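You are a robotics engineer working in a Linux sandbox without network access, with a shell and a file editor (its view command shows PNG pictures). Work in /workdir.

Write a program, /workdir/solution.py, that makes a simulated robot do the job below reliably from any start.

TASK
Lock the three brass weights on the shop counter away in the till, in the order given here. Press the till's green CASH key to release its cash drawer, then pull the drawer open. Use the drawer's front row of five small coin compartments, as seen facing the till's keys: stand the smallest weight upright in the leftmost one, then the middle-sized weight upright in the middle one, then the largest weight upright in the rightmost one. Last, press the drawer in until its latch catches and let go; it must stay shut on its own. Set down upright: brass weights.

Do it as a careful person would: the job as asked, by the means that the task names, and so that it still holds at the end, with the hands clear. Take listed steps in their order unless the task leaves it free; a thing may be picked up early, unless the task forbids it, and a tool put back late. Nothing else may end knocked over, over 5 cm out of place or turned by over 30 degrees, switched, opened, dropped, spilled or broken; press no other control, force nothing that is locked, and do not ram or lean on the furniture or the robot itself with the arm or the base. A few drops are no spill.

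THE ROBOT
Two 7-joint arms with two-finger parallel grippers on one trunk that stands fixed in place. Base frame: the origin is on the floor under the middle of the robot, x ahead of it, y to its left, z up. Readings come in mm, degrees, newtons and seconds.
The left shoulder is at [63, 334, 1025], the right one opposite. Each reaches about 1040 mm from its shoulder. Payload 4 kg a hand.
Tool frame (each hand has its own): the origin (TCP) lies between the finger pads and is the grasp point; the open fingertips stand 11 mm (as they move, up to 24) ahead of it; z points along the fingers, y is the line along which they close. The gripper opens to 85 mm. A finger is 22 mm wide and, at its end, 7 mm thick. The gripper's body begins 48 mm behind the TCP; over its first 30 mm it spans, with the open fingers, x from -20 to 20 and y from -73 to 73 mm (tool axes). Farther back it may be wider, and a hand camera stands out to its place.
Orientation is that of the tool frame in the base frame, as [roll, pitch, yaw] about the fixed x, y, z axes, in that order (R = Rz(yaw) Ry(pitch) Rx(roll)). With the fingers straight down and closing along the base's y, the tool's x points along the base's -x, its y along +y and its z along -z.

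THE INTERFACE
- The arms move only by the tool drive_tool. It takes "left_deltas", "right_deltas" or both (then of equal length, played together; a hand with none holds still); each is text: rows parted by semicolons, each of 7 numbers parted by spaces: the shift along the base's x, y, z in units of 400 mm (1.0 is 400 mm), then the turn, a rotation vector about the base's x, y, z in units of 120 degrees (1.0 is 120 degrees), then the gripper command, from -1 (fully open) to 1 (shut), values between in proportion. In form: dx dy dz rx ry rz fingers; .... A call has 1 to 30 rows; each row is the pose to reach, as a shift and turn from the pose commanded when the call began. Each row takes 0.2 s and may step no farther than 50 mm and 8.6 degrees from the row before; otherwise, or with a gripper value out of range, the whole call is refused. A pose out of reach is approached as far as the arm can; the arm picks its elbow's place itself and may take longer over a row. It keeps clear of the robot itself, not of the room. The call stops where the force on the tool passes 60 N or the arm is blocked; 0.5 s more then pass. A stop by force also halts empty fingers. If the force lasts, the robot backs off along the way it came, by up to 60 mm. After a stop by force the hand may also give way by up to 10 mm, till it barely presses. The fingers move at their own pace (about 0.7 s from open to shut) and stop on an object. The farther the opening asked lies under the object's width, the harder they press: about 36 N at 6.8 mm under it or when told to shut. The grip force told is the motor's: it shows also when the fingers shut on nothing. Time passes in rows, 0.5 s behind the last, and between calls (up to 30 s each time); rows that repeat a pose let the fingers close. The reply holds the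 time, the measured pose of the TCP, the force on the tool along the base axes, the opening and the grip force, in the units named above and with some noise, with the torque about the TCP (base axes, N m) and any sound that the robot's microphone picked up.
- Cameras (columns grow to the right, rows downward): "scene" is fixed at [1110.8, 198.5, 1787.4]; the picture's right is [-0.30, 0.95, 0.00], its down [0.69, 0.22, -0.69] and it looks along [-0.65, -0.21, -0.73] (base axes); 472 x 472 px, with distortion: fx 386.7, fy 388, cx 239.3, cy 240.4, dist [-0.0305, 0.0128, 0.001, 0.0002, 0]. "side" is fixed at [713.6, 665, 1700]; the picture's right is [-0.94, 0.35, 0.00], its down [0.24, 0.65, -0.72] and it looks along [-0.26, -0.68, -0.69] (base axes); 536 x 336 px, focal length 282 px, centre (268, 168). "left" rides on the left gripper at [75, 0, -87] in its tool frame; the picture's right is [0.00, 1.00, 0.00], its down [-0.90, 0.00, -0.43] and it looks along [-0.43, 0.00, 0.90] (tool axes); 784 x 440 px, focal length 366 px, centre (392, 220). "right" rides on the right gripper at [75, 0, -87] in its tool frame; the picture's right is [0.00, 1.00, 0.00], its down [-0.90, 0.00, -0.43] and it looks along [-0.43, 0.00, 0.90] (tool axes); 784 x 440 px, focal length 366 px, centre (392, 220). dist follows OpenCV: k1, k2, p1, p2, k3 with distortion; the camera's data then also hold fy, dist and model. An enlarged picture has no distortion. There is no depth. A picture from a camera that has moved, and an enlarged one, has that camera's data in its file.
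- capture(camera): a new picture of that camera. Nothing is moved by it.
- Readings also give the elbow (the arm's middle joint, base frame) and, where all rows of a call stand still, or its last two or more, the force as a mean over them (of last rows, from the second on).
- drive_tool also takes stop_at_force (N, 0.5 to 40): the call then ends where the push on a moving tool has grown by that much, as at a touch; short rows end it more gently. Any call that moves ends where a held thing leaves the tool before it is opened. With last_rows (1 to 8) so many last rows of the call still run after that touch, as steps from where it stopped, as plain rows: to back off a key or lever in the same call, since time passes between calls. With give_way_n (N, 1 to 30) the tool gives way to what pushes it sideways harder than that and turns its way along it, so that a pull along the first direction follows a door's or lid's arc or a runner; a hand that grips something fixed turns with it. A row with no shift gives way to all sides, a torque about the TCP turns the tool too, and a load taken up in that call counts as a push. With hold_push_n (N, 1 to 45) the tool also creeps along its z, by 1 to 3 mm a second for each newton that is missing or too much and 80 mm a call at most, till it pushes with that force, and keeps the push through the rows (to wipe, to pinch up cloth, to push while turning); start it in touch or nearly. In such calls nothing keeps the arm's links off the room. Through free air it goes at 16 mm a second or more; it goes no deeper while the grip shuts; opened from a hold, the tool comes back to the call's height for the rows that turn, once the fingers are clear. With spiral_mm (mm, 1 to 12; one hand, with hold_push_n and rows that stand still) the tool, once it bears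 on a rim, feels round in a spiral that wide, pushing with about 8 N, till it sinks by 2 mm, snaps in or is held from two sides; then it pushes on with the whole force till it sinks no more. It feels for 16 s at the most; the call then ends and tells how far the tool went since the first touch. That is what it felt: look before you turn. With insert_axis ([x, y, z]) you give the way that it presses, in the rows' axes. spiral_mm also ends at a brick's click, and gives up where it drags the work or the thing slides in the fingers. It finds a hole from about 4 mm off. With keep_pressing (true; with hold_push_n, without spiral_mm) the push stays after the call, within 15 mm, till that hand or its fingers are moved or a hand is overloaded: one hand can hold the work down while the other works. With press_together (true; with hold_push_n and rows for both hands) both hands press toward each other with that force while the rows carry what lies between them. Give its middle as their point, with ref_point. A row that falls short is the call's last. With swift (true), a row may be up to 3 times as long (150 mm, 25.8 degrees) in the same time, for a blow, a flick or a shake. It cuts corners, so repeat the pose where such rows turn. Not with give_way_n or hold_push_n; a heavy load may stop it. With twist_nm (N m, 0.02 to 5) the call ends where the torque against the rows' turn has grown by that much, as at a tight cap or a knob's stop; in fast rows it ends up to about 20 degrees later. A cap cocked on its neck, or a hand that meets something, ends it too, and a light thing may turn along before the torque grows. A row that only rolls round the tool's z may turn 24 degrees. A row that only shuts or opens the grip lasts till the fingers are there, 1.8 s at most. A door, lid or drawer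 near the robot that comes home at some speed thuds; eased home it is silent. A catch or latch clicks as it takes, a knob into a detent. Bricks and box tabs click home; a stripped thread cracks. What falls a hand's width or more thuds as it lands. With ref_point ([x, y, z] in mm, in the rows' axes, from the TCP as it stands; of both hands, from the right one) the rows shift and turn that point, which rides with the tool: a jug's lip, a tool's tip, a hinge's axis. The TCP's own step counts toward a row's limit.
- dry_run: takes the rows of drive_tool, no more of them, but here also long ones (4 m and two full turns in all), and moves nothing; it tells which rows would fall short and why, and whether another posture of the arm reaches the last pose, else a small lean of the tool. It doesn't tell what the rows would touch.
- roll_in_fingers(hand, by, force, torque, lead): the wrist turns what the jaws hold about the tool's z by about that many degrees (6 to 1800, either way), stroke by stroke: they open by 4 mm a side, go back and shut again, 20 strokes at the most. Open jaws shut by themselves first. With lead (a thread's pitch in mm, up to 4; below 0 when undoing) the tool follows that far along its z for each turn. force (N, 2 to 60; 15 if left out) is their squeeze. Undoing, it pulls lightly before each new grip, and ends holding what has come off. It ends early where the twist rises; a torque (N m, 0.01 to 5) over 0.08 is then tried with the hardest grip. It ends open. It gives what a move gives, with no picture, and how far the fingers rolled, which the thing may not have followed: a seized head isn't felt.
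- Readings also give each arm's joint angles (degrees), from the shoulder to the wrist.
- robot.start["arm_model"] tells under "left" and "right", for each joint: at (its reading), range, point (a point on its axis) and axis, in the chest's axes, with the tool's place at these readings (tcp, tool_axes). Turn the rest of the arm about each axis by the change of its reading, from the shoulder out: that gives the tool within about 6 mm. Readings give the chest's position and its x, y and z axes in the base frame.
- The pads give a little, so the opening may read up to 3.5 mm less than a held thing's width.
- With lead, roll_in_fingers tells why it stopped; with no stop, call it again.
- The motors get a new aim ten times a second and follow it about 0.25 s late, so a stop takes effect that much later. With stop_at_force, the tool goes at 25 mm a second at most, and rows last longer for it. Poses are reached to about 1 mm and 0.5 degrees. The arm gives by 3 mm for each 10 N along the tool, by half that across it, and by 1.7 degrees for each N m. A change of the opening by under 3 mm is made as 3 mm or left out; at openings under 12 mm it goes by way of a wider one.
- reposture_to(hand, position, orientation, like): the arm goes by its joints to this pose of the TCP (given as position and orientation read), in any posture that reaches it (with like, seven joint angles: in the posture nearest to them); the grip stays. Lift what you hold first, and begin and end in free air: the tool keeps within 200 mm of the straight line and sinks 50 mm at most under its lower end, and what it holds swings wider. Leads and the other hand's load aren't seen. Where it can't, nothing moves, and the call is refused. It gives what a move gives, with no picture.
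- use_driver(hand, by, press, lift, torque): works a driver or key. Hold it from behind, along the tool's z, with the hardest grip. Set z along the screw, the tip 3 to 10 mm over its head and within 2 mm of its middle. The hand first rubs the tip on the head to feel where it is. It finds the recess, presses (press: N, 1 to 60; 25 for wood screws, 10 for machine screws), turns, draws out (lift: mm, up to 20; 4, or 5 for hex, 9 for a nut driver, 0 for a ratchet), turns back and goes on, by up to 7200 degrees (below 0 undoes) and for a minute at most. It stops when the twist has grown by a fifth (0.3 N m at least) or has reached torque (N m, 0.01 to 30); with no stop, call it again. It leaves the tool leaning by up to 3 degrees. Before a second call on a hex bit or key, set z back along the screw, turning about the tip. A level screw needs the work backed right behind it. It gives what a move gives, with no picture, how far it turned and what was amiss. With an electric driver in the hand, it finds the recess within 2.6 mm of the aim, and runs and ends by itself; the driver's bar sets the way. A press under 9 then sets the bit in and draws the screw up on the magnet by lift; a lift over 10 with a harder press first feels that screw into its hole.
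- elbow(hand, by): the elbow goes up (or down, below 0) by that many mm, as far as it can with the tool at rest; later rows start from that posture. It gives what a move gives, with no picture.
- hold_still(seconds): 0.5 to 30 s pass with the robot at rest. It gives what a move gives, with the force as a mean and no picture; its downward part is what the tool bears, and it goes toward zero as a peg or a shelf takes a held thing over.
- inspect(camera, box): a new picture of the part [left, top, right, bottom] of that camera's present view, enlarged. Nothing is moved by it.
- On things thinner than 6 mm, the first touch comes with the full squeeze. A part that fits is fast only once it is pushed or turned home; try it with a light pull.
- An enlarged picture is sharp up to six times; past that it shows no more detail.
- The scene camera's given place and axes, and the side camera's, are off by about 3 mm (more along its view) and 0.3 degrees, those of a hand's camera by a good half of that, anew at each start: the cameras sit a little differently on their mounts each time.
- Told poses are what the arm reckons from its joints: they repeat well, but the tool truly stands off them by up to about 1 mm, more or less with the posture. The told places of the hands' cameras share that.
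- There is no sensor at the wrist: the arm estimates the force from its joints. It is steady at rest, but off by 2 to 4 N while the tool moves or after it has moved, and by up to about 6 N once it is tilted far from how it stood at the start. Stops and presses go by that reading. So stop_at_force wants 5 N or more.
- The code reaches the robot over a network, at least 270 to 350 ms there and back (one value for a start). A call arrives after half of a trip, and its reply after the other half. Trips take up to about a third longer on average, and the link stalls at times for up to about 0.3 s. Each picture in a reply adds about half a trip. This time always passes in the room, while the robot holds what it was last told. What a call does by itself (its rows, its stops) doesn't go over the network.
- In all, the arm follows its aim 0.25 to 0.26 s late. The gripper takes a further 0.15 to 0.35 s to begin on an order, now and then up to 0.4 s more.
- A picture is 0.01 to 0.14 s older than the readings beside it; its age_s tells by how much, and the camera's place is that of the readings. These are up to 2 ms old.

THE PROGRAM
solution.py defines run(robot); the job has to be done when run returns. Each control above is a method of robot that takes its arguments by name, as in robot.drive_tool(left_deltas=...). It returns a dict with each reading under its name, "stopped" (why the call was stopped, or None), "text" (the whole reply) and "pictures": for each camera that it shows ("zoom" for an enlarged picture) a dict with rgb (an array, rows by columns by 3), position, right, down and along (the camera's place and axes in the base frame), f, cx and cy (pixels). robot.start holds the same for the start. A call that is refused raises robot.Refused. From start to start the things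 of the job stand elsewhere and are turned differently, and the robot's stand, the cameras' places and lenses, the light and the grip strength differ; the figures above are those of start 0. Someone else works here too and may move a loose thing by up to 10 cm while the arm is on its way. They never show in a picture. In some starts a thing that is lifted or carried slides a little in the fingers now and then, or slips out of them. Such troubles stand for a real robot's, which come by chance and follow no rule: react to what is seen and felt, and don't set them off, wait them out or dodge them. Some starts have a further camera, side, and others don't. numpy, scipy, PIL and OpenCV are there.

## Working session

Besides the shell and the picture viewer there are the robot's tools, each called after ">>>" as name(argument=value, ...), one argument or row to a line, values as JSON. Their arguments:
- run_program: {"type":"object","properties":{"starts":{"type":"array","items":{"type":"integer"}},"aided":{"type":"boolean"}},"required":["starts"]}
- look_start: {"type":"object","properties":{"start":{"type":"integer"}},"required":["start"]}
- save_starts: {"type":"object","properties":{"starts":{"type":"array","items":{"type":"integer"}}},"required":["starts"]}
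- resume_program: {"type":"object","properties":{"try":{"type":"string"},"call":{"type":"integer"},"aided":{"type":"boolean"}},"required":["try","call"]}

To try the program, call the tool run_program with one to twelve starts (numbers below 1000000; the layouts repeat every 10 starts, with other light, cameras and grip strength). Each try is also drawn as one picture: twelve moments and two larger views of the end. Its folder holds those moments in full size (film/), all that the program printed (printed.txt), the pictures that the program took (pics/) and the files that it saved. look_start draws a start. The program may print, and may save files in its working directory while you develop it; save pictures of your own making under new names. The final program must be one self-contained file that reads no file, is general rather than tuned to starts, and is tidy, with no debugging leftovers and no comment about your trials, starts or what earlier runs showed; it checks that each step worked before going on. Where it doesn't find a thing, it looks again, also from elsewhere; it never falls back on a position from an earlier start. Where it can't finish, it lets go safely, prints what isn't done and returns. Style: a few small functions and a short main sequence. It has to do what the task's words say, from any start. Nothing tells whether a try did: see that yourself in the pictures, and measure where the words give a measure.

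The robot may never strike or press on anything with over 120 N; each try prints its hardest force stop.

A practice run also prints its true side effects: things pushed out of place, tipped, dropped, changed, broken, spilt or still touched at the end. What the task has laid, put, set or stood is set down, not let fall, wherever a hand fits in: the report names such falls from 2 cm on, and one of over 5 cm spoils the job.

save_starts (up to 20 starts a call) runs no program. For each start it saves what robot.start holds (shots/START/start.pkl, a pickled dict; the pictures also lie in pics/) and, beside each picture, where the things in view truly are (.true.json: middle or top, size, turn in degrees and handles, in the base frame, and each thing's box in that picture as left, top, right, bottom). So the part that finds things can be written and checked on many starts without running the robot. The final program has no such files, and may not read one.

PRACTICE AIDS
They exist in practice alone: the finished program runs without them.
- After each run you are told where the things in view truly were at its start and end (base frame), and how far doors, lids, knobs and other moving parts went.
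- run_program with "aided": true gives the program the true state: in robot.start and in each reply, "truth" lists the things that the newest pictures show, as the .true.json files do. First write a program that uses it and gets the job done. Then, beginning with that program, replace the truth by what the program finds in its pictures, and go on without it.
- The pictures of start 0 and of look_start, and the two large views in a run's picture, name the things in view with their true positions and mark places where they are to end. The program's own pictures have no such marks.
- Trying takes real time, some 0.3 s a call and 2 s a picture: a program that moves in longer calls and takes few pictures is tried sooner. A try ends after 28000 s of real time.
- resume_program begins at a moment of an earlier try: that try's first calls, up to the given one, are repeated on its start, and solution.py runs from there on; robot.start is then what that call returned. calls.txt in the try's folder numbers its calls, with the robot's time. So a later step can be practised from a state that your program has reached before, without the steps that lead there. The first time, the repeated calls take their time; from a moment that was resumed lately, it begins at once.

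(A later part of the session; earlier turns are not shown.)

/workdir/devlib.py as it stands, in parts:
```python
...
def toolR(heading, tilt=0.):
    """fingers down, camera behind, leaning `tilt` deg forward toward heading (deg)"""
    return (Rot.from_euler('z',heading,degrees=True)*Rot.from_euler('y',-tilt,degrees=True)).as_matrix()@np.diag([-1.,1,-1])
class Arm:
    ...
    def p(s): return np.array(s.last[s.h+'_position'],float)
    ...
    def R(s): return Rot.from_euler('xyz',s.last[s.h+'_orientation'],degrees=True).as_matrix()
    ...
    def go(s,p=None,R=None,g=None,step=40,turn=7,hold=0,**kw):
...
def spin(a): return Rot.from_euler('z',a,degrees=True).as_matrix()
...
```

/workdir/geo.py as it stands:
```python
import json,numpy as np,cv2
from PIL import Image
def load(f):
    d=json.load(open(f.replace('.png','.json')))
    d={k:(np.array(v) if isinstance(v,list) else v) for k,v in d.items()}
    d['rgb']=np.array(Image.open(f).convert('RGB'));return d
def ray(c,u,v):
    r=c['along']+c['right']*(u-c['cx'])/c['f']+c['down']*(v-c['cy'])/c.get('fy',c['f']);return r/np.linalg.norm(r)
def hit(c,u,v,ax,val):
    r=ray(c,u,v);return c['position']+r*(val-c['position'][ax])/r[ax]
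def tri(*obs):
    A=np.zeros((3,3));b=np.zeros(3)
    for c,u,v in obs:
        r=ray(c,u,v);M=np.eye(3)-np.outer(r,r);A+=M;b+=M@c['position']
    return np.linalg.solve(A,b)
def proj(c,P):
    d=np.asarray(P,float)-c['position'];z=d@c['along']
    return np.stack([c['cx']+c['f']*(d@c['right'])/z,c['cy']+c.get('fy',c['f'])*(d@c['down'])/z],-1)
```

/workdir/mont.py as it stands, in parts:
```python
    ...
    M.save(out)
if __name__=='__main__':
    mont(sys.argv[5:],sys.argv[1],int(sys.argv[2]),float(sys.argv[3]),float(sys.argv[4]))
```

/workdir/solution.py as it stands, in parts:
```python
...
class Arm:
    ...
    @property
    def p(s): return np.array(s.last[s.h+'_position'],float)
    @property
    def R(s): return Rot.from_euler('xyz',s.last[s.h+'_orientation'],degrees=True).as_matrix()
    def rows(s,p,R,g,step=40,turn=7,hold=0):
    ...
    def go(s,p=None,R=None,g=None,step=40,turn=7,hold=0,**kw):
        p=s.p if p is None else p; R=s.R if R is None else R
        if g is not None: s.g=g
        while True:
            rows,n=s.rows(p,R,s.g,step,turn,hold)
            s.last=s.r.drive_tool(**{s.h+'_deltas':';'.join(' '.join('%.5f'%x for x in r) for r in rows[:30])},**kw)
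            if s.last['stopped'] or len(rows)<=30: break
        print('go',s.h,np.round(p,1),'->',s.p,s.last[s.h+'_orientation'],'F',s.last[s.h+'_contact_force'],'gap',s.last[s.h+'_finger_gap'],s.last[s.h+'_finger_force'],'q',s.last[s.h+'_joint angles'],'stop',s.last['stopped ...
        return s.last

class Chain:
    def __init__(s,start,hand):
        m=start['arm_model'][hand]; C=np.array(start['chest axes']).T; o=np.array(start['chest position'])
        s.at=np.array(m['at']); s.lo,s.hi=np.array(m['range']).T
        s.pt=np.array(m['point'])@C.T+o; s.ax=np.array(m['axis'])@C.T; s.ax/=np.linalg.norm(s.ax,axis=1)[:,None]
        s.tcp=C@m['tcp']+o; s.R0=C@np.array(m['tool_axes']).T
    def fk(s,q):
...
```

>>> resume_program(
  try="005_start0",
  call=42,
)

```text
start 0: the program ran to its end; ended at 133 s after 22 calls; force stops 0; side effects: till drawer is still touched; picture: runs/006_start0/film.png
truly, at the start (base frame, mm): till cash key middle [667.0, -289.0, 1034.0], slid to -0.0 (shut 0.0, open 2.0); till cash drawer middle [715.0, -170.0, 916.0], slid to 0.0 (shut 0.0, open 300.0); small brass weight middle [670.0, 69.0, 897.0], turned 90.0 degrees; left till coin slot top [632.0, -45.0, 903.0], turned -90.0 degrees; middle brass weight middle [650.0, 359.0, 902.0], turned 90.0 degrees; large brass weight middle [650.0, 269.0, 910.0], turned 90.0 degrees; right till coin slot top [632.0, -295.0, 903.0], turned -90.0 degrees
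truly, at the end (base frame, mm): till cash key middle [667.0, -289.0, 1034.0], slid to -0.0 (shut 0.0, open 2.0); till cash drawer middle [494.0, -170.0, 916.0], slid to 220.9 (shut 0.0, open 300.0); small brass weight middle [670.0, 69.0, 897.0], turned 90.0 degrees; left till coin slot top [412.0, -45.0, 903.0], turned -90.0 degrees; middle brass weight middle [650.0, 359.0, 902.0], turned 90.0 degrees; third till coin slot top [412.0, -170.0, 903.0], turned -90.0 degrees; large brass weight middle [650.0, 269.0, 910.0], turned 90.0 degrees; right till coin slot top [412.0, -295.0, 903.0], turned -90.0 degrees; till void key middle [736.0, -289.0, 1056.0], slid to -0.0 (shut 0.0, open 2.0); till one key middle [690.0, -145.0, 1041.0], slid to -0.0 (shut 0.0, open 2.0); till five key middle [713.0, -169.0, 1048.0], slid to -0.0 (shut 0.0, open 2.0); rubber stamp middle [640.0, 169.0, 919.0], turned 90.0 degrees
truly, parts that move: till cash key slides from 0 (shut) to 2 (open) mm: -0 at the start, -0 to -0 on the way, -0 at the end; till cash drawer slides from 0 (shut) to 300 (open) mm: 0 at the start, 0 to 221.5 on the way, 220.9 at the end; till one key slides from 0 (shut) to 2 (open) mm: -0 at the start, -0 to -0 on the way, -0 at the end; till five key slides from 0 (shut) to 2 (open) mm: -0 at the start, -0 to -0 on the way, -0 at the end; till void key slides from 0 (shut) to 2 (open) mm: -0 at the start, -0 to -0 on the way, -0 at the end; shop counter fourth drawer slides from 0 (shut) to 340 (open) mm: 0 at the start, 0 to 0 on the way, 0 at the end
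4.7 -295.  1014. ] -> [ 454.8 -295.5 1012.6] [179.9, -0.1, -90.0] F [-0.6, 1.4, -1.2] gap 0.0 28.5 q [5.2, 14.2, 0.4, 96.4, 0.0, 69.6, -94.8] stop None [] t 104.5
go right [ 454.7 -295.   954. ] -> [ 454.1 -294.8  969.7] [179.9, -0.1, -89.9] F [-0.3, 0.8, -0.3] gap 0.0 28.9 q [5.4, 16.5, 0.5, 101.8, -0.1, 61.9, -94.8] stop stopped in row 25 (right hand): the force on the tool changed by as much as was asked; the commanded pose now lies on the row's line, as far along as the tool got [] t 110.3
TOUCH cross [ 675.4 -124.8  945.7]
go right [ 454.7 -295.  1014. ] -> [ 454.5 -294.4 1014.3] [180.0, -0.1, -89.9] F [-0.5, -0.2, -1.4] gap 0.0 28.6 q [5.6, 13.9, 0.7, 96.4, -0.1, 69.6, -94.8] stop None [] t 111.6
go right [ 410.7 -330.  1014. ] -> [ 410.7 -330.8 1013.7] [-179.9, 0.3, -90.2] F [0.1, 0.6, -1.3] gap 0.0 28.5 q [1.5, 8.0, 2.4, 104.1, -0.7, 67.9, -89.1] stop None [] t 113.0
go right [ 410.7 -330.   954. ] -> [ 411.1 -330.1  973.9] [-180.0, 0.2, -90.2] F [-2.4, 0.0, -0.7] gap 0.0 26.0 q [1.6, 10.6, 2.5, 108.9, -0.8, 60.5, -89.0] stop stopped in row 23 (right hand): the force on the tool changed by as much as was asked; the commanded pose now lies on the row's line, as far along as the tool got [] t 118.3
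TOUCH side [ 632.4 -160.1  949.9]
go right [ 410.7 -330.  1014. ] -> [ 411.  -329.6 1014.4] [-179.8, -0.2, -90.2] F [0.8, -0.8, -3.3] gap 0.0 28.9 q [2.2, 7.9, 2.5, 104.1, -0.1, 67.8, -89.9] stop None [] t 119.5
go right [ 410.7 -295.  1014. ] -> [ 410.5 -295.1 1013.3] [179.4, 0.0, -89.8] F [-0.4, 1.8, -1.0] gap 0.0 28.8 q [5.8, 8.8, 0.5, 103.3, -0.1, 68.5, -95.1] stop None [] t 120.6
go right [ 410.7 -295.   915. ] -> [ 411.2 -295.2  927. ] [-180.0, -0.2, -89.8] F [-0.9, 0.7, 0.9] gap 0.0 26.1 q [6.2, 14.6, 0.6, 113.8, 0.1, 51.6, -95.4] stop stopped in row 30 (right hand): the force on the tool changed by as much as was asked; the commanded pose now lies on the row's line, as far along as the tool got [] t 127.7
TOUCH floor [ 632.5 -125.2  903. ]
go right [ 410.7 -295.  1100. ] -> [ 409.5 -295.4 1100.4] [-179.6, 0.2, -90.4] F [-1.1, 0.1, -1.1] gap 0.0 29.4 q [6.5, 5.0, 1.3, 91.2, -0.2, 83.4, -95.5] stop None [] t 129.6
go right [ 400 -400 1200] -> [ 400.2 -400.  1199.5] [-179.9, 0.1, -89.7] F [-0.9, 0.6, -3.2] gap 0.0 29.4 q [-3.9, 5.2, 9.3, 72.9, -0.9, 101.9, -76.8] stop None [] t 131.2
go right [ 420 -350 1130] -> [ 420.6 -349.5 1130.1] [179.7, -0.2, -89.8] F [-2.5, 1.0, -1.0] gap 0.0 28.7 q [1.6, 6.5, 5.4, 84.1, -0.4, 89.7, -85.9] stop None [] t 132.6
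```

```bash
cd /workdir; grep TOUCH runs/006_start0/printed.txt;  python3 - <<'E'
from geo import *
np.set_printoptions(precision=1,suppress=True)
# finger outline from the hand camera: side faces of the links lie at tool x = +-w
c=load('runs/003_start0/pics/010_right.png')
import sys
from PIL import Image
a=Image.open('runs/005_start0/pics/032_left.png').point(lambda v:int(255*(v/255)**.5)).crop((200,220,600,440)).resize((1000,550),Image.LANCZOS)
b=Image.open('runs/005_start0/pics/049_right.png').point(lambda v:int(255*(v/255)**.6)).crop((0,230,400,440)).resize((1000,525),Image.LANCZOS)
M=Image.new('RGB',(1000,1075));M.paste(a,(0,0));M.paste(b,(0,550));M.save('my/a.png')
E
```

```text
TOUCH panel [ 577.9 -119.8  966.1]
TOUCH lip [553.2 -65.  951.9]
TOUCH divider [631.9 -94.3 939.9]
TOUCH cross [ 675.4 -124.8  945.7]
TOUCH side [ 632.4 -160.1  949.9]
TOUCH floor [ 632.5 -125.2  903. ]
```

```bash
cd /workdir; cp devlib.py solution.py; cat >> solution.py <<'E'
def run(robot):
    L=Arm(robot,'left');R=Arm(robot,'right')
    V=toolR(0,0)@spin(180); o=221.3
    R.go([420,-410,1080],V,g=0.06,hold=5)
    gap=R.last['right_finger_gap']
    for d in (6,15,20,25,30,35,40,45,50,56,64):
        z=950-d+22.8
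        y0=-333-20-min(40,12+d*.7)
        R.go([420,y0,z],V,hold=1); r=R.go([420,y0+30,z],V,step=2,stop_at_force=5)
        print('TOUCH',d,round(950-(R.p[2]-22.8),1),round(-333-R.p[1]-gap/2,1),r['right_finger_gap'],r['right_contact_force']); R.go([420,-400,z],V)
E
```

```text
(no output)
```

>>> resume_program(
  try="005_start0",
  call=42,
)

```text
start 0: the program ran to its end; ended at 137 s after 34 calls; force stops 0; side effects: till drawer is still touched; picture: runs/007_start0/film.png
truly, at the start (base frame, mm): till cash key middle [667.0, -289.0, 1034.0], slid to -0.0 (shut 0.0, open 2.0); till cash drawer middle [715.0, -170.0, 916.0], slid to 0.0 (shut 0.0, open 300.0); small brass weight middle [670.0, 69.0, 897.0], turned 90.0 degrees; left till coin slot top [632.0, -45.0, 903.0], turned -90.0 degrees; middle brass weight middle [650.0, 359.0, 902.0], turned 90.0 degrees; large brass weight middle [650.0, 269.0, 910.0], turned 90.0 degrees; right till coin slot top [632.0, -295.0, 903.0], turned -90.0 degrees
truly, at the end (base frame, mm): till cash key middle [667.0, -289.0, 1034.0], slid to -0.0 (shut 0.0, open 2.0); till cash drawer middle [494.0, -170.0, 916.0], slid to 221.0 (shut 0.0, open 300.0); small brass weight middle [670.0, 69.0, 897.0], turned 90.0 degrees; left till coin slot top [412.0, -45.0, 903.0], turned -90.0 degrees; middle brass weight middle [650.0, 359.0, 902.0], turned 90.0 degrees; third till coin slot top [412.0, -170.0, 903.0], turned -90.0 degrees; large brass weight middle [650.0, 269.0, 910.0], turned 90.0 degrees; right till coin slot top [412.0, -295.0, 903.0], turned -90.0 degrees; till void key middle [736.0, -289.0, 1056.0], slid to -0.0 (shut 0.0, open 2.0); till one key middle [690.0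, -145.0, 1041.0], slid to -0.0 (shut 0.0, open 2.0); till five key middle [713.0, -169.0, 1048.0], slid to -0.0 (shut 0.0, open 2.0); rubber stamp middle [640.0, 169.0, 919.0], turned 90.0 degrees
truly, parts that move: till cash key slides from 0 (shut) to 2 (open) mm: -0 at the start, -0 to -0 on the way, -0 at the end; till cash drawer slides from 0 (shut) to 300 (open) mm: 0 at the start, 0 to 221.2 on the way, 221 at the end; till one key slides from 0 (shut) to 2 (open) mm: -0 at the start, -0 to -0 on the way, -0 at the end; till five key slides from 0 (shut) to 2 (open) mm: -0 at the start, -0 to -0 on the way, -0 at the end; till void key slides from 0 (shut) to 2 (open) mm: -0 at the start, -0 to -0 on the way, -0 at the end
as asked; the commanded pose now lies on the row's line, as far along as the tool got [] t 122.4
TOUCH 45 43.6 21.3 40.2 [-3.0, 0.2, -0.2]
go right [ 420.  -400.   927.8] -> [ 420.3 -399.9  926.2] [180.0, -0.1, 0.0] F [-0.2, 0.2, -1.4] gap 40.2 0.0 q [7.0, 16.7, 23.0, 112.2, -8.1, 52.6, 20.0] stop None [] t 123.4
go right [ 420.  -393.   922.8] -> [ 419.7 -392.5  923.4] [179.9, -0.1, 0.0] F [-0.4, 1.1, -1.3] gap 40.2 0.1 q [8.1, 16.7, 22.7, 112.8, -8.0, 51.9, 18.7] stop None [] t 124.6
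go right [ 420.  -363.   922.8] -> [ 420.  -381.5  924. ] [180.0, -0.1, 0.0] F [-0.2, -1.1, 0.2] gap 40.2 0.0 q [9.3, 16.5, 22.2, 112.9, -7.9, 51.9, 16.9] stop stopped in row 8 (right hand): the force on the tool changed by as much as was asked; the commanded pose now lies on the row's line, as far along as the tool got [] t 127.1
TOUCH 50 48.8 28.4 40.2 [-0.2, -1.1, 0.2]
go right [ 420.  -400.   922.8] -> [ 420.1 -399.9  922.2] [179.9, 0.3, 0.0] F [0.4, 0.8, -1.6] gap 40.2 0.1 q [6.8, 17.3, 22.6, 112.3, -8.1, 52.3, 20.0] stop None [] t 128.2
go right [ 420.  -393.   916.8] -> [ 419.3 -393.2  916.6] [-180.0, -0.2, 0.0] F [0.4, 0.2, -0.7] gap 40.2 0.1 q [7.4, 17.3, 22.3, 113.5, -8.4, 50.5, 19.3] stop None [] t 129.4
go right [ 420.  -363.   916.8] -> [ 419.5 -384.   916.9] [-179.9, -0.2, 0.0] F [-0.3, -0.6, -1.2] gap 40.2 0.2 q [8.5, 17.1, 21.9, 113.7, -8.3, 50.5, 17.8] stop stopped in row 8 (right hand): the force on the tool changed by as much as was asked; the commanded pose now lies on the row's line, as far along as the tool got [] t 131.9
TOUCH 56 55.9 30.9 40.2 [-0.3, -0.6, -1.2]
go right [ 420.  -400.   916.8] -> [ 420.5 -399.4  916.5] [-180.0, 0.3, 0.0] F [-0.9, 1.0, -0.8] gap 40.2 0.0 q [6.4, 17.9, 22.2, 112.6, -8.5, 51.4, 20.2] stop None [] t 132.9
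go right [ 420.  -393.   908.8] -> [ 419.5 -393.6  908.5] [-179.9, -0.1, 0.0] F [-1.2, 0.3, -0.6] gap 40.2 0.1 q [6.8, 18.2, 21.8, 114.2, -9.0, 49.2, 19.8] stop None [] t 134.2
go right [ 420.  -363.   908.8] -> [ 419.8 -386.4  908.8] [-179.8, -0.2, 0.0] F [-0.9, -0.1, -1.1] gap 40.2 0.1 q [7.7, 18.0, 21.5, 114.3, -8.9, 49.2, 18.7] stop stopped in row 7 (right hand): the force on the tool changed by as much as was asked; the commanded pose now lies on the row's line, as far along as the tool got [] t 136.3
TOUCH 64 64.0 33.3 40.2 [-0.9, -0.1, -1.1]
go right [ 420.  -400.   908.8] -> [ 420.8 -399.8  909.1] [179.6, 0.1, 0.0] F [-1.3, 0.8, -1.7] gap 40.2 0.1 q [6.4, 18.5, 21.9, 113.5, -8.4, 49.6, 20.0] stop None [] t 137.3
```

```bash
cd /workdir; grep TOUCH runs/007_start0/printed.txt
```

```text
TOUCH 6 6.2 -3.2 41.3 [0.7, -1.5, -2.1]
TOUCH 15 14.2 10.2 39.9 [-0.5, -3.5, -0.5]
TOUCH 20 20.5 10.5 39.9 [-1.0, 0.1, -1.0]
TOUCH 25 25.1 10.6 39.9 [-0.7, -1.5, -1.3]
TOUCH 30 29.2 10.7 40.2 [-1.0, -0.6, -2.2]
TOUCH 35 34.9 11.3 39.9 [0.4, -1.3, -2.1]
TOUCH 40 39.1 12.5 40.2 [-1.0, 0.4, -1.9]
TOUCH 45 43.6 21.3 40.2 [-3.0, 0.2, -0.2]
TOUCH 50 48.8 28.4 40.2 [-0.2, -1.1, 0.2]
TOUCH 56 55.9 30.9 40.2 [-0.3, -0.6, -1.2]
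TOUCH 64 64.0 33.3 40.2 [-0.9, -0.1, -1.1]
```

```bash
cd /workdir; python3 - <<'E'
from geo import *
np.set_printoptions(precision=0,suppress=True)
C={s:load(f'shots/{s}/pics/000_scene.png') for s in range(10)}
print('post base',tri((C[0],283,208),(C[2],350,229),(C[5],281,198),(C[9],358,237),(C[3],150,260)))
print('plat FR',tri((C[0],154,219),(C[2],207,191),(C[5],159,203),(C[9],233,185)))
print('plat FL',tri((C[0],397,272),(C[2],433,366),(C[5],380,273)))
print('post mid',[hit(C[9],*uv,1,0) for uv in[(400,90),(385,20),(430,40)]],hit(C[3],105,40,1,0),hit(C[3],150,5,1,0))
E
```

```text
post base [-78.  12. 723.]
plat FR [ 153. -470.  717.]
plat FL [183. 452. 772.]
post mid [array([ -85.,    0., 1363.]), array([  64.,    0., 1563.]), array([-126.,    0., 1477.])] [ -42.    0. 1455.] [  92.    0. 1542.]
```

```bash
cd /workdir; mkdir -p src; cat > src/motion.py <<'E'
# ---------------------------------------------------------------- geometry

UP = np.array([0.0, 0.0, 1.0])


class Unfinished(Exception):
    """A step could not be done."""


def turn(axis, degrees):
    return Rotation.from_euler(axis, degrees, degrees=True).as_matrix()


def aim(heading, tilt, roll):
    """Axes with z pointing down, swung by tilt toward the heading, then rolled about z."""
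    return turn("z", heading) @ turn("y", -tilt) @ np.diag([1.0, -1.0, -1.0]) @ turn("z", roll)


def tip_length(gap):
    """How far the fingertips stand ahead of the TCP at this opening."""
    return np.sqrt(57.15 ** 2 - (gap / 2 - 5.5) ** 2) - 32.7


def box_distance(points, box):
    low, high = np.array(box, float).T
    outside = np.maximum(low - points, points - high)
    return np.linalg.norm(np.maximum(outside, 0), axis=-1) + np.minimum(outside.max(-1), 0)


class Till:
    """The till's frame, and how far its drawer is out."""

    def __init__(self, origin, heading):
        self.origin, self.heading = np.array(origin, float), heading
        self.out = 0.0

    def world(self, points):
        return np.asarray(points, float) @ turn("z", self.heading).T + self.origin

    def local(self, points):
        return (np.asarray(points, float) - self.origin) @ turn("z", self.heading)

    def aim(self, heading, tilt, roll):
        return aim(self.heading + heading, tilt, roll)

    def slot(self, index):
        """Middle of a coin compartment's floor, counted from the left."""
        return self.world([SLOT_X - self.out, SLOT_PITCH * (2 - index), SLOT_FLOOR])

    def distance(self, points):
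        """Distance to the till with its drawer and to the counter."""
        drawer = [(26 - self.out, 40), (-168, 168), (0, PANEL_TOP)]
        local = self.local(points)
        return np.min([box_distance(local, box) for box in [COUNTER, drawer] + TILL_BODY], axis=0)


# ---------------------------------------------------------------- arms

class Arm:
    """One arm: its readings, its kinematics and its moves."""

    def __init__(self, robot, hand):
        self.robot, self.hand, self.reading = robot, hand, robot.start
        self.grip = -1.0
        self.side = 1 if hand == "left" else -1
        model = robot.start["arm_model"][hand]
        chest, chest_axes = robot.start["chest position"], np.array(robot.start["chest axes"])
        self.zero, (self.low, self.high) = np.array(model["at"]), np.array(model["range"]).T
        self.points, self.axes = model["point"] @ chest_axes + chest, model["axis"] @ chest_axes
        self.tcp, self.tool = model["tcp"] @ chest_axes + chest, (model["tool_axes"] @ chest_axes).T
        camera = robot.start["pictures"][hand]
        self.eye = (camera["position"] - self.position) @ self.rotation
        self.eye_axes = self.rotation.T @ np.c_[-camera["down"], camera["right"], camera["along"]]

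    position = property(lambda self: np.array(self.reading[self.hand + "_position"], float))
    rotation = property(lambda self: turn("xyz", self.reading[self.hand + "_orientation"]))
    joints = property(lambda self: np.array(self.reading[self.hand + "_joint angles"], float))
    gap = property(lambda self: self.reading[self.hand + "_finger_gap"])

    def forward(self, joints):
        """Tool places, tool axes, joint points and joint axes for many postures."""
        rotation, shift = np.tile(np.eye(3), (len(joints), 1, 1)), np.zeros((len(joints), 3))
        points, axes = [], []
        for point, axis, angles in zip(self.points, self.axes, (joints - self.zero).T):
            points.append(rotation @ point + shift)
            axes.append(rotation @ axis)
            rotation = rotation @ Rotation.from_rotvec(np.outer(angles, axis), degrees=True).as_matrix()
            shift = points[-1] - rotation @ point
        return rotation @ self.tcp + shift, rotation @ self.tool, np.stack(points, 1), np.stack(axes, 1)

    def inverse(self, joints, positions, rotations, steps, relax=0.0):
        """Postures for the poses, found from the given ones, and by how many mm they miss."""
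        for _ in range(steps):
            tcp, tool, points, axes = self.forward(joints)
            error = np.c_[(positions - tcp) / 300, Rotation.from_matrix(rotations @ tool.mT).as_rotvec()]
            jacobian = np.concatenate([np.cross(axes, tcp[:, None] - points) / 300, axes], 2).mT
            solver = jacobian.mT @ np.linalg.inv(jacobian @ jacobian.mT + 1e-3 * np.eye(6))
            centring = -relax * ((2 * joints - self.low - self.high) / (self.high - self.low)) ** 5
            step = centring + np.einsum("nij,nj->ni", solver, error - np.einsum("nij,nj->ni", jacobian, centring))
            step /= np.maximum(1, np.abs(step).max(1, keepdims=True) / 0.3)
            joints = np.clip(joints + np.degrees(step), self.low, self.high)
        return joints, 300 * np.linalg.norm(error, axis=1)

    def clearance(self, joints, till):
        """Room between the links or the hand camera and the till, the counter or the trunk."""
        tcp, tool, points, _ = self.forward(joints)
        elbow, wrist = points[:, 3], points[:, 5]
        links = [elbow + share * (wrist - elbow) for share in np.linspace(0, 1, 5)]
        links += [tcp - back * tool[:, :, 2] for back in (250, 190, 130)]
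        balls = np.stack(links + [tcp + tool @ self.eye], 1)
        radii = np.array([50] * 5 + [46] * 3 + [25])
        trunk = TRUNK + [[(10, 110), (-self.side * 330 - 50, -self.side * 330 + 50), (0, 1450)]]
        room = np.min([box_distance(balls, box) for box in trunk], axis=0)
        if till:
            room = np.minimum(room, till.distance(balls))
        return (room - radii).min(1)

    def rate(self, paths, till):
        """For each path of poses: how comfortably the arm follows it, and from which posture."""
        seeds = [[0, 30, 0, 80, 0, bend, roll] for bend in (60, -60) for roll in (-110, 0, 110)]
        seeds = np.array(seeds + [self.joints], float)
        positions = np.repeat([[pose[0] for pose in path] for path in paths], len(seeds), 0)
        rotations = np.repeat([[pose[1] for pose in path] for path in paths], len(seeds), 0)
        joints = np.tile(seeds, (len(paths), 1))
        wrist = positions[:, 0] - 310 * rotations[:, 0, :, 2] - self.points[1]
        bearing = np.degrees(np.arctan2(wrist[:, 1], wrist[:, 0])) * np.sign(self.axes[0, 2])
        joints[:, 0] = np.where(np.arange(len(joints)) % len(seeds) < len(seeds) - 1, bearing, joints[:, 0])
        joints, _ = self.inverse(joints, positions[:, 0], rotations[:, 0], 30, relax=0.2)
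        comfort, first = np.full(len(joints), 25.0), None
        for k in range(positions.shape[1]):
            joints, miss = self.inverse(joints, positions[:, k], rotations[:, k], 12)
            first = joints if first is None else first
            margin = np.minimum(joints - self.low, self.high - joints).min(1)
            elbow_up = self.forward(joints)[2][:, 3, 2] > self.points[1, 2] + 80
            comfort = np.min([comfort, margin, self.clearance(joints, till)], axis=0)
            comfort[(miss > 2) | ~elbow_up] = -np.inf
        sweep = [self.clearance(self.joints + share * (first - self.joints), till) for share in np.linspace(0.1, 0.9, 9)]
        merit = comfort - np.abs(first - self.joints).max(1) / 40 - np.maximum(0, 60 - np.min(sweep, axis=0)) / 3
        merit = np.where(comfort > 4, merit, -np.inf).reshape(len(paths), -1)
        return merit.max(1), first.reshape(len(paths), -1, 7)[np.arange(len(paths)), merit.argmax(1)]

    def repose(self, pose, joints):
        """Go by the joints to a pose in free air. Tells whether the arm got there."""
        orientation = Rotation.from_matrix(pose[1]).as_euler("xyz", degrees=True)
        try:
            self.reading = self.robot.reposture_to(hand=self.hand, position=np.asarray(pose[0]).tolist(),
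                                                   orientation=orientation.tolist(), like=joints.tolist())
        except self.robot.Refused as e:
            log('refused', e)
            return False
        log('repose', self.hand, self.position, self.joints, joints, self.reading['stopped'], self.reading['time'])
        return np.linalg.norm(self.position - pose[0]) < 8

    def drive(self, shifts, turns, **options):
        rows = np.c_[np.array(shifts) / 400, np.array(turns) / 120, np.full(len(shifts), self.grip)]
        text = "; ".join(" ".join(f"{value:.5f}" for value in row) for row in rows)
        self.reading = self.robot.drive_tool(**{self.hand + "_deltas": text}, **options)
        log('  drive', self.hand, self.position, self.joints, 'gap', self.gap, 'F', self.reading[self.hand + '_contact_force'], self.reading['time'],
            [l[:150] for l in self.reading['text'].split('\n') if not l.startswith(('left_', 'right_', 'chest', 'time')) and 'joints allow' not in l])
        return bool(self.reading["stopped"])

    def shift(self, shift, spin=(0, 0, 0), step=30.0, **options):
        """A straight move from the commanded pose, eased in and out. Tells whether it was stopped."""
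        count = max(np.linalg.norm(shift) / step, np.linalg.norm(spin) / 5.0, 1)
        shares = np.linspace(0, 1, int(np.ceil(count)) + 2)
        shares = (1 - np.cos(np.pi * shares)) / 2 if "stop_at_force" not in options else shares
        for begin in range(0, len(shares) - 1, 30):
            part = shares[begin + 1:begin + 31] - shares[begin]
            if self.drive(np.outer(part, shift), np.outer(part, spin), **options):
                return True
        return False

    def approach(self, position, rotation=None, **options):
        """A straight move to a pose. Tells whether it was stopped."""
        rotation = self.rotation if rotation is None else rotation
        spin = Rotation.from_matrix(rotation @ self.rotation.T).as_rotvec(degrees=True)
        return self.shift(position - self.position, spin, **options)

    def move(self, position, rotation=None, **options):
        """A straight move that has to arrive."""
        self.approach(position, rotation, **options)
        if np.linalg.norm(self.position - position) > 6:
            raise Unfinished(f"the {self.hand} hand did not get to {np.round(position)}")

    def set_gap(self, gap):
        self.grip = float(np.clip(1 - 2 * gap / 85, -1, 1))
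        self.drive(np.zeros((1, 3)), np.zeros((1, 3)))
        self.drive(np.zeros((2, 3)), np.zeros((2, 3)))

    def heard_click(self):
        return any(line.startswith("heard") and "click" in line for line in self.reading["text"].split("\n"))

    def viewpoint(self, target, camera_axes, distance):
        """The tool pose from which the hand camera looks at the target."""
        rotation = camera_axes @ self.eye_axes.T
        rotation = Rotation.from_matrix(rotation).as_matrix()
        return target - distance * camera_axes[:, 2] - rotation @ self.eye, rotation

    def picture(self):
        return self.robot.capture(camera=self.hand)["pictures"][self.hand]


class Rig:
    """Both arms: one works while the other waits aside."""

    def __init__(self, robot):
        self.robot, self.till = robot, None
        self.arms = [Arm(robot, "left"), Arm(robot, "right")]
        self.parked = set()

    def park(self, arm):
        if arm in self.parked:
            return
        self.rise(arm)
        spot = np.array([200.0, arm.side * 620.0, 1260.0])
        poses = [(spot, aim(arm.side * 60, 10, roll)) for roll in range(0, 360, 45)]
        merits, postures = arm.rate([[pose] for pose in poses], self.till)
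        if not any(arm.repose(poses[k], postures[k]) for k in np.argsort(-merits)[:3]):
            raise Unfinished(f"the {arm.hand} arm could not be moved aside")
        self.parked.add(arm)

    def rise(self, arm):
        height = (self.till.origin[2] if self.till else 880) + 230
        if arm.position[2] < height - 10:
            arm.approach(np.r_[arm.position[:2], height])

    def begin(self, options, arms=None):
        """Choose among (cost, path of poses) the best for either arm, and bring that arm to the path's start."""
        costs, paths = zip(*options)
        ranked = []
        for arm in arms or self.arms:
            merits, postures = arm.rate(paths, self.till)
            merits = merits - costs - (3 if arm in self.parked else 0)
            ranked += [(merits[k], k, arm, postures[k]) for k in np.flatnonzero(np.isfinite(merits))]
        for merit, k, arm, posture in sorted(ranked, key=lambda entry: -entry[0])[:6]:
            log('chosen', arm.hand, k, merit, costs[k], len(ranked))
            for other in self.arms:
                self.rise(other) if other is arm else self.park(other)
            self.parked.discard(arm)
            if arm.repose(paths[k][0], posture):
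                return arm, paths[k]
        raise Unfinished("no arm reaches there")
E
cat > src/head.py <<'E'
import itertools

import cv2
import numpy as np
from scipy import ndimage, optimize
from scipy.spatial.transform import Rotation

# The till's own measures (mm). Its frame lies on the counter under the middle of the pull's
# front edge, with x into the till, y to the left of someone facing the keys, and z up.
CASH_KEY = np.array([121.0, -119.0, 155.5])
KEY_SLOPE, KEY_PITCH = 17.5, 24.0
PULL_GRIP_Z = 60.0
PANEL_X, PANEL_TOP = 31.0, 86.0
SLOT_X, SLOT_PITCH, SLOT_FLOOR = 86.0, 62.5, 23.0
COUNTER = [(45, 700), (-260, 1500), (-900, 0)]
TILL_BODY = [[(37, 440), (-180, 180), (0, 102)], [(57, 430), (-168, 168), (0, 140)],
             [(100, 430), (-168, 168), (0, 165)], [(170, 430), (-168, 168), (0, 225)],
             [(330, 430), (-168, 0), (0, 370)]]
TRUNK = [[(-110, -40), (-35, 35), (0, 1450)], [(-140, 110), (-130, 130), (1430, 1650)],
         [(-130, 180), (-470, 470), (0, 740)]]
DRAWER_OUT = 220.0
E
cat > src/dev.py <<'E'

def log(*a):
    np.set_printoptions(precision=1, suppress=True, linewidth=200)
    print(*a, flush=True)
E
cat > src/aided.py <<'E'
TRUTH = {}
def truth(robot, cam='scene'):
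    r = robot.capture(camera=cam)
    for t in r['truth']: TRUTH[t['name']] = t
    log('TRUTH', r['time'], [(t['name'][:6], t['centre'], t.get('tilt'), t.get('now')) for t in r['truth'] if 'brass' in t['name'] or 'cash drawer' in t['name']])
    return r

def press_key(rig):
    till = rig.till
    options = []
    for roll in (0, 90, 180, 270):
        tool = till.aim(0, KEY_SLOPE, roll)
        touch = till.world(CASH_KEY + [-2, -2, -0.6]) - tip_length(0) * tool[:, 2]
        options.append((0, [(touch - back * tool[:, 2], tool) for back in (90, 15, -8)]))
    arm, (above, near, deep) = rig.begin(options)
    arm.set_gap(0)
    arm.move(*near)
    arm.approach(*deep, step=3, stop_at_force=8)
    clicked = arm.heard_click()
    arm.move(*above)
    return clicked

def pull_lip(rig):
    till = rig.till
    options = []
    for heading, pitch, along in itertools.product((-55, -45, -30, -15, 0, 15, 30, 45, 55), (8, 15), (-45, 0, 45)):
        tool = till.aim(heading, 90 - pitch, 90 if heading < 0 else -90)
        reach = tip_length(30) * np.cos(np.radians(heading)) + 11 * abs(np.sin(np.radians(heading)))
        grip = till.world([20 - reach, along, PULL_GRIP_Z + (pitch - 10) * 0.3])
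        pull = till.world([-70, 0, 0]) - till.origin
        back = -45 * np.r_[tool[:2, 2], 0]
        path = [grip + 1.5 * back + 130 * UP, grip + back, grip, grip + pull, grip + pull + back, grip + pull + back + 170 * UP]
        options.append((abs(heading) / 15 + pitch / 4, [(p, tool) for p in path]))
    arm, (above, near, grip, pulled, clear, up) = rig.begin(options)
    arm.set_gap(55)
    arm.move(*near)
    arm.approach(*grip, step=6, stop_at_force=8)
    arm.set_gap(0)
    start = arm.position
    stopped = arm.shift(pulled[0] - grip[0], step=6, stop_at_force=20)
    till.out = till.local(start)[0] - till.local(arm.position)[0]
    arm.set_gap(55)
    arm.shift(clear[0] - pulled[0])
    arm.approach(*up)

def slide_drawer(rig, out):
    till = rig.till
    options = []
    for roll, tilt, along in itertools.product((0, 180), (-15, 0, 15), (-110, 0, 110)):
        tool = till.aim(-90, tilt, roll)
        here, there = (till.world([PANEL_X - o, along, PANEL_TOP - 11]) - tip_length(10) * tool[:, 2] for o in (till.out, out))
        options.append((abs(tilt) / 3 + abs(along) / 50, [(p, tool) for p in (here + 120 * UP, here + 30 * UP, here, there, there + 130 * UP)]))
    arm, (above, near, here, there, up) = rig.begin(options)
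    arm.set_gap(30)
    arm.move(*near)
    arm.approach(*here, step=5, stop_at_force=7)
    arm.set_gap(0)
    arm.shift(there[0] - here[0], step=14)
    till.out = PANEL_X - till.local(arm.position)[0]
    log('out', till.out)
    arm.set_gap(30)
    arm.move(*up)

def stow(rig, name, slot):
    till = rig.till
    t = TRUTH[name]; size = t['size'][0]
    foot = np.r_[t['centre'][:2], 880]
    # pictures
    opts = [(0, [rig.arms[0].viewpoint(foot, till.aim(h, tl, 0), 260)]) for h in (0, 45, -45, 90, -90) for tl in (-10,)]
    arm, _ = rig.begin(opts, rig.arms[:1]); truth(rig.robot, 'left')
    for attempt in range(3):
        t = TRUTH[name]
        foot = np.r_[t['centre'][:2], 880]
        options = []
        for heading, tilt, roll in itertools.product(range(-180, 180, 30), (0, 12, 22, 32, 40), (0, 180)):
            if tilt > 12 and (roll or size < 28): continue
            rise = max(8, size - 27) + tilt * 0.25
            def tcp(base, tool): return base + UP * rise - (tip_length(size) - 10) * tool[:, 2] + 10 * np.cos(np.radians(tilt)) * UP
            pick, put = till.aim(heading, tilt, roll), till.aim(-90, tilt, roll)
            half = till.aim((((heading + 90 + 180) % 360 - 180)) / 2 - 90, tilt, roll)
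            goal = till.slot(slot) + (till.world([4, 0, 0]) - till.origin)
            corner = till.world([50, 170, 150])
            path = [(tcp(foot + 200 * UP, pick), pick), (tcp(foot, pick), pick), (tcp(foot + 150 * UP, pick), pick), (tcp(corner, half), half),
                    (tcp(goal + 127 * UP, put), put), (tcp(goal, put), put), (tcp(goal + 200 * UP, put), put)]
            grid = np.array([[x, y, z] for x in (-20, 20) for y in (-70, 0, 70) for z in (-25, -80)] + [[85, 0, -87]])
            room = till.distance(path[1][0] + grid @ pick.T).min()
            if room > 4: options.append((tilt / 2 + abs(heading + 90) / 10 + max(0, 20 - room), path))
        arm, path = rig.begin(options)
        arm.set_gap(size + 22)
        arm.move(path[1][0] + 90 * UP, path[1][1])
        truth(rig.robot, arm.hand)
        t = TRUTH[name]
        if np.linalg.norm(np.r_[t['centre'][:2], 880] - foot) > 4:
            log('MOVED'); continue
        arm.approach(*path[1], step=8, stop_at_force=7)
        truth(rig.robot, arm.hand)
        arm.set_gap(0)
        arm.approach(*path[2], step=20)
        truth(rig.robot, arm.hand)
        if arm.gap < size - 6: log('LOST'); continue
        arm.approach(*path[3]); arm.approach(*path[4])
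        truth(rig.robot, arm.hand)
        if arm.gap < size - 6: log('LOST'); continue
        arm.move(path[5][0] + 70 * UP, path[5][1])
        arm.approach(path[5][0] - 6 * UP, step=5, stop_at_force=7)
        log('landed', arm.position - path[5][0])
        truth(rig.robot, arm.hand)
        arm.set_gap(size + 7)
        arm.move(arm.position + 70 * UP, step=15)
        arm.set_gap(85)
        arm.move(*path[6])
        truth(rig.robot, arm.hand)
        return

def shut(rig):
    till = rig.till
    options = []
    for tilt, roll, along in itertools.product((25, 35, 45), (0, 180), (-40, 0, 40)):
        tool = till.aim(0, tilt, roll)
        def at(out): return till.world([-out, along, 56]) - tip_length(0) * tool[:, 2] - (tool[:, 0] if roll == 0 else -tool[:, 0]) * 11
        path = [at(till.out + 25) + 150 * UP, at(till.out + 25), at(30), at(-12), at(50), at(50) + 170 * UP]
        options.append((abs(tilt - 35) / 5 + abs(along) / 40, [(p, tool) for p in path]))
    arm, (above, near, nearly, home, back, up) = rig.begin(options)
    arm.set_gap(0)
    arm.move(*near)
    arm.approach(*nearly, step=12)
    arm.approach(*home, step=4, stop_at_force=20)
    log('home', till.local(arm.position) - till.local(home[0]))
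    truth(rig.robot)
    arm.move(*back); arm.move(*up)

def run(robot):
    for t in robot.start['truth']: TRUTH[t['name']] = t
    rig = Rig(robot)
    d = TRUTH['till cash drawer']
    rig.till = till = Till(np.r_[d['handles'][0][:2], 880], np.degrees(np.arctan2(-d['axis'][1], -d['axis'][0])))
    c = till.world([155, -47, 166])
    arm, _ = rig.begin([(abs(t - 17) / 5, [rig.arms[0].viewpoint(c, till.aim(0, t, r), 230)]) for t in (0, 17, 30) for r in range(0, 360, 45)])
    arm.picture()
    for y in (330, 560):
        c = till.world([140, y, 0])
        arm, _ = rig.begin([(abs(t) / 5, [rig.arms[0].viewpoint(c, till.aim(0, t, r), 400)]) for t in (-10, 0, 15) for r in range(0, 360, 45)])
        truth(robot, arm.hand)
    log('click', press_key(rig))
    pull_lip(rig); truth(robot)
    slide_drawer(rig, DRAWER_OUT); truth(robot)
    for name, slot in (('small', 0), ('middle', 2), ('large', 4)):
        stow(rig, name + ' brass weight', slot)
    shut(rig)
E
cat src/head.py src/dev.py src/motion.py src/aided.py > solution.py; python3 -c "import numpy, scipy, cv2; print(numpy.__version__, scipy.__version__, cv2.__version__)"
cat > fake.py <<'E'
"""kinematic stand-in for the robot, to check plans offline"""
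import pickle,json,glob,sys,numpy as np,importlib.util,time
from scipy.spatial.transform import Rotation as Rot
spec=importlib.util.spec_from_file_location('sol','solution.py');S=importlib.util.module_from_spec(spec);spec.loader.exec_module(S)
class Fake:
    class Refused(Exception):pass
    def __init__(s,n):
        s.start=pickle.load(open(f'shots/{n}/start.pkl','rb'));th={}
        for f in glob.glob(f'shots/{n}/pics/*.true.json'):
            for t in json.load(open(f))['things']: th[t['name']]=t
        s.start['truth']=list(th.values());s.r=dict(s.start);s.A={h:S.Arm(s,h) for h in('left','right')}
    def setq(s,h,q):
        t,R,_,_=s.A[h].forward(q[None]);s.r=dict(s.r);s.r[h+'_position']=list(t[0]);s.r[h+'_orientation']=list(Rot.from_matrix(R[0]).as_euler('xyz',degrees=True));s.r[h+'_joint angles']=list(q);s.r['text']='heard: click'
    def reposture_to(s,hand,position,orientation,like): s.setq(hand,np.array(like));return s.r
    def capture(s,camera): return s.r
    def drive_tool(s,left_deltas=None,right_deltas=None,**k):
        h='left' if left_deltas else 'right';rows=np.array([r.split() for r in (left_deltas or right_deltas).split(';')],float)
        z=np.r_[np.zeros((1,7)),rows];d=np.diff(z,axis=0)
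        assert len(rows)<=30 and np.linalg.norm(d[:,:3],axis=1).max()*400<=50 and np.linalg.norm(d[:,3:6],axis=1).max()*120<=8.6,rows
        p=np.array(s.r[h+'_position']);R=S.turn('xyz',s.r[h+'_orientation']);q=np.array(s.r[h+'_joint angles'])[None]
        for r in rows: q,_=s.A[h].inverse(q,(p+400*r[:3])[None],(Rot.from_rotvec(120*r[3:6],degrees=True).as_matrix()@R)[None],5)
        s.setq(h,q[0]);s.r[h+'_finger_gap']=max(45,(1-rows[-1,6])*42.5);return s.r
if __name__=='__main__':
    S.log=lambda *a:(print(*[np.round(x) if isinstance(x,(np.ndarray,float)) else x for x in a[:5]]) if a[0] in('chosen',) else None)
    for n in sys.argv[1:]:
        print('==',n);t=time.time()
        try:S.run(Fake(int(n)))
        except S.Unfinished as e: print('FAIL',e)
        print(time.time()-t)
E
python3 fake.py 0 6 8 9 | paste -sd'|' | sed 's/chosen //g; s/==/\n==/g'
```

```text
2.3.5 1.16.1 4.12.0

== 0|right 9 24.0 0.0|right 16 21.0 3.0|left 9 21.0 0.0|right 0 21.0 0|left 25 15.0 2.0|right 13 21.0 0.0|left 2 19.0 0|left 8 -9.0 15.0|left 1 23.0 0|left 30 7.0 9.0|left 0 24.0 0|left 33 5.0 19.0|left 1 6.0 2.0|5.146870374679565|
== 6|right 9 24.0 0.0|right 16 21.0 3.0|left 9 20.0 0.0|right 0 21.0 0|left 26 17.0 2.0|right 13 20.0 0.0|left 2 20.0 0|FAIL no arm reaches there|2.4778997898101807|
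== 8|left 10 23.0 0.0|left 9 25.0 0.0|left 8 24.0 0.0|FAIL no arm reaches there|0.5556759834289551|
== 9|right 9 24.0 0.0|right 8 24.0 0.0|right 23 21.0 3.0|right 0 24.0 0|left 0 13.0 6.0|right 14 19.0 2.0|left 2 21.0 0|left 18 15.0 9.0|left 0 24.0 0|left 32 9.0 14.0|left 2 24.0 0|left 34 1.0 23.0|FAIL no arm reaches there|5.083018064498901
```

```bash
cd /workdir; python3 - <<'E'
s=open('src/aided.py').read()
s=s.replace('''    for roll in (0, 90, 180, 270):
        tool = till.aim(0, KEY_SLOPE, roll)
        touch = till.world(CASH_KEY + [-2, -2, -0.6]) - tip_length(0) * tool[:, 2]
        options.append((0, [(touch - back * tool[:, 2], tool) for back in (90, 15, -8)]))
''','''    stroke = till.aim(0, KEY_SLOPE, 0)[:, 2]
    for roll, ahead, aside in itertools.product((0, 90, 180, 270), (0, 10, 20), (-20, -10, 0, 10, 20)):
        tool = till.aim(0, KEY_SLOPE + ahead, 0) @ turn("x", aside) @ turn("z", roll)
        touch = till.world(CASH_KEY + [-2, -2, -0.6]) - tip_length(0) * tool[:, 2]
        path = [touch - 90 * tool[:, 2], touch - 16 * stroke, touch + 8 * stroke]
        options.append((np.hypot(ahead, aside) / 2, [(p, tool) for p in path]))
''')
s=s.replace('''corner = till.world([50, 170, 150])''','''corner = till.world([30, 190, 135])''')
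s=s.replace('''(tcp(foot + 200 * UP, pick), pick), (tcp(foot, pick), pick), (tcp(foot + 150 * UP, pick), pick)''','''(tcp(foot + till.world([-70, 0, 180]) - till.origin, pick), pick), (tcp(foot, pick), pick), (tcp(foot + 110 * UP, pick), pick)''')
s=s.replace('''(tcp(goal + 200 * UP, put), put)]''','''(tcp(goal + 150 * UP, put), put)]''')
s=s.replace("itertools.product((25, 35, 45), (0, 180), (-40, 0, 40))","itertools.product((0, 10, 20, 30), (0, 180), (-40, 0, 40))").replace("abs(tilt - 35)","abs(tilt - 20)").replace("along, 56]","along, 54]")
open('src/aided.py','w').write(s)
E
cat src/head.py src/dev.py src/motion.py src/aided.py > solution.py;python3 fake.py 0 1 2 3 4 5 6 7 8 9 | paste -sd'|' | sed 's/chosen //g; s/==/\n==/g; s/\.0//g'
```

```text
== 0|right 9 24 0|right 16 21 3|left 9 21 0|right 2 21 0|left 25 15 2|right 13 21 0|left 2 19 0|left 5 7 6|left 1 23 0|left 23 13 6|left 2 24 0|left 25 13 11|left 14 15 1|7.7535295486450195|
== 1|right 9 24 0|right 16 21 3|left 8 20 0|right 2 21 0|left 25 16 2|right 13 20 0|left 2 14 0|FAIL no arm reaches there|2.447147846221924|
== 2|right 14 23 0|right 22 21 3|left 9 21 0|right 2 21 0|left 25 8 2|right 4 20 0|left 2 19 0|left 6 13 0|left 3 24 0|left 22 17 0|left 3 24 0|left 25 9 11|right 5 8 5|5.7128143310546875|
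== 3|right 9 24 0|right 16 21 3|left 9 21 0|right 2 21 0|left 26 14 2|right 13 20 0|left 1 19 0|left 15 18 6|left 3 24 0|left 30 12 9|left 0 24 0|left 26 5 16|left 17 10 1|5.9629905223846436|
== 4|left 8 23 0|left 15 24 0|left 14 24 0|left 2 22 0|right 36 15 4|left 4 21 0|left 4 20 0|left 1 -14 7|left 3 24 0|left 29 20 3|left 3 23 0|left 21 20 0|left 10 21 2|4.951512098312378|
== 5|right 9 24 0|right 16 21 3|left 9 21 0|right 2 21 0|left 25 15 2|right 13 21 0|left 0 19 0|left 13 17 0|left 3 24 0|left 30 12 9|left 0 24 0|left 32 9 14|right 4 14 4|5.633547306060791|
== 6|right 9 24 0|right 16 21 3|left 9 20 0|right 2 21 0|left 26 17 2|right 13 20 0|left 2 20 0|left 22 10 12|left 0 24 0|left 32 7 14|left 0 24 0|left 27 -7 20|right 14 5 1|5.588154315948486|
== 7|right 9 24 0|right 16 21 3|left 9 21 0|right 2 21 0|left 25 8 2|right 4 20 0|left 0 19 0|left 13 23 0|left 3 23 0|left 22 17 0|left 3 23 0|left 32 7 14|right 5 8 5|5.63956618309021|
== 8|left 10 23 0|left 9 25 0|left 8 24 0|left 22 19 5|left 24 19 2|left 4 15 0|left 4 21 0|left 1 -3 6|left 3 24 0|left 15 21 3|left 3 24 0|left 22 18 0|left 19 22 2|4.791805744171143|
== 9|right 9 24 0|right 8 24 0|right 23 21 3|right 2 24 0|left 0 13 6|right 14 19 2|left 2 21 0|left 14 18 6|left 0 24 0|left 23 14 6|left 2 24 0|left 26 7 16|right 8 0 3|626616334915161
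```

```bash
cd /workdir; python3 - <<'E'
s=open('src/aided.py').read()
s=s.replace("if tilt > 12 and (roll or size < 28): continue","if tilt > 12 and roll or (size < 28 and tilt > 22): continue")
s=s.replace("till.world([4, 0, 0])","till.world([4, -tilt * 0.3 * (size < 35), 0])").replace("range(-180, 180, 30)","range(-180, 180, 15)")
open('src/aided.py','w').write(s)
E
cat src/head.py src/dev.py src/motion.py src/aided.py > solution.py;python3 fake.py 1 | paste -sd'|' | sed 's/chosen //g; s/==/\n==/g; s/\.0//g'
```

```text
== 1|right 9 24 0|right 16 21 3|left 8 20 0|right 2 21 0|left 25 16 2|right 13 20 0|left 2 14 0|left 11 -11 12|left 2 22 0|left 60 11 14|left 2 24 0|left 55 3 22|left 20 16 3|7.10465669631958
```

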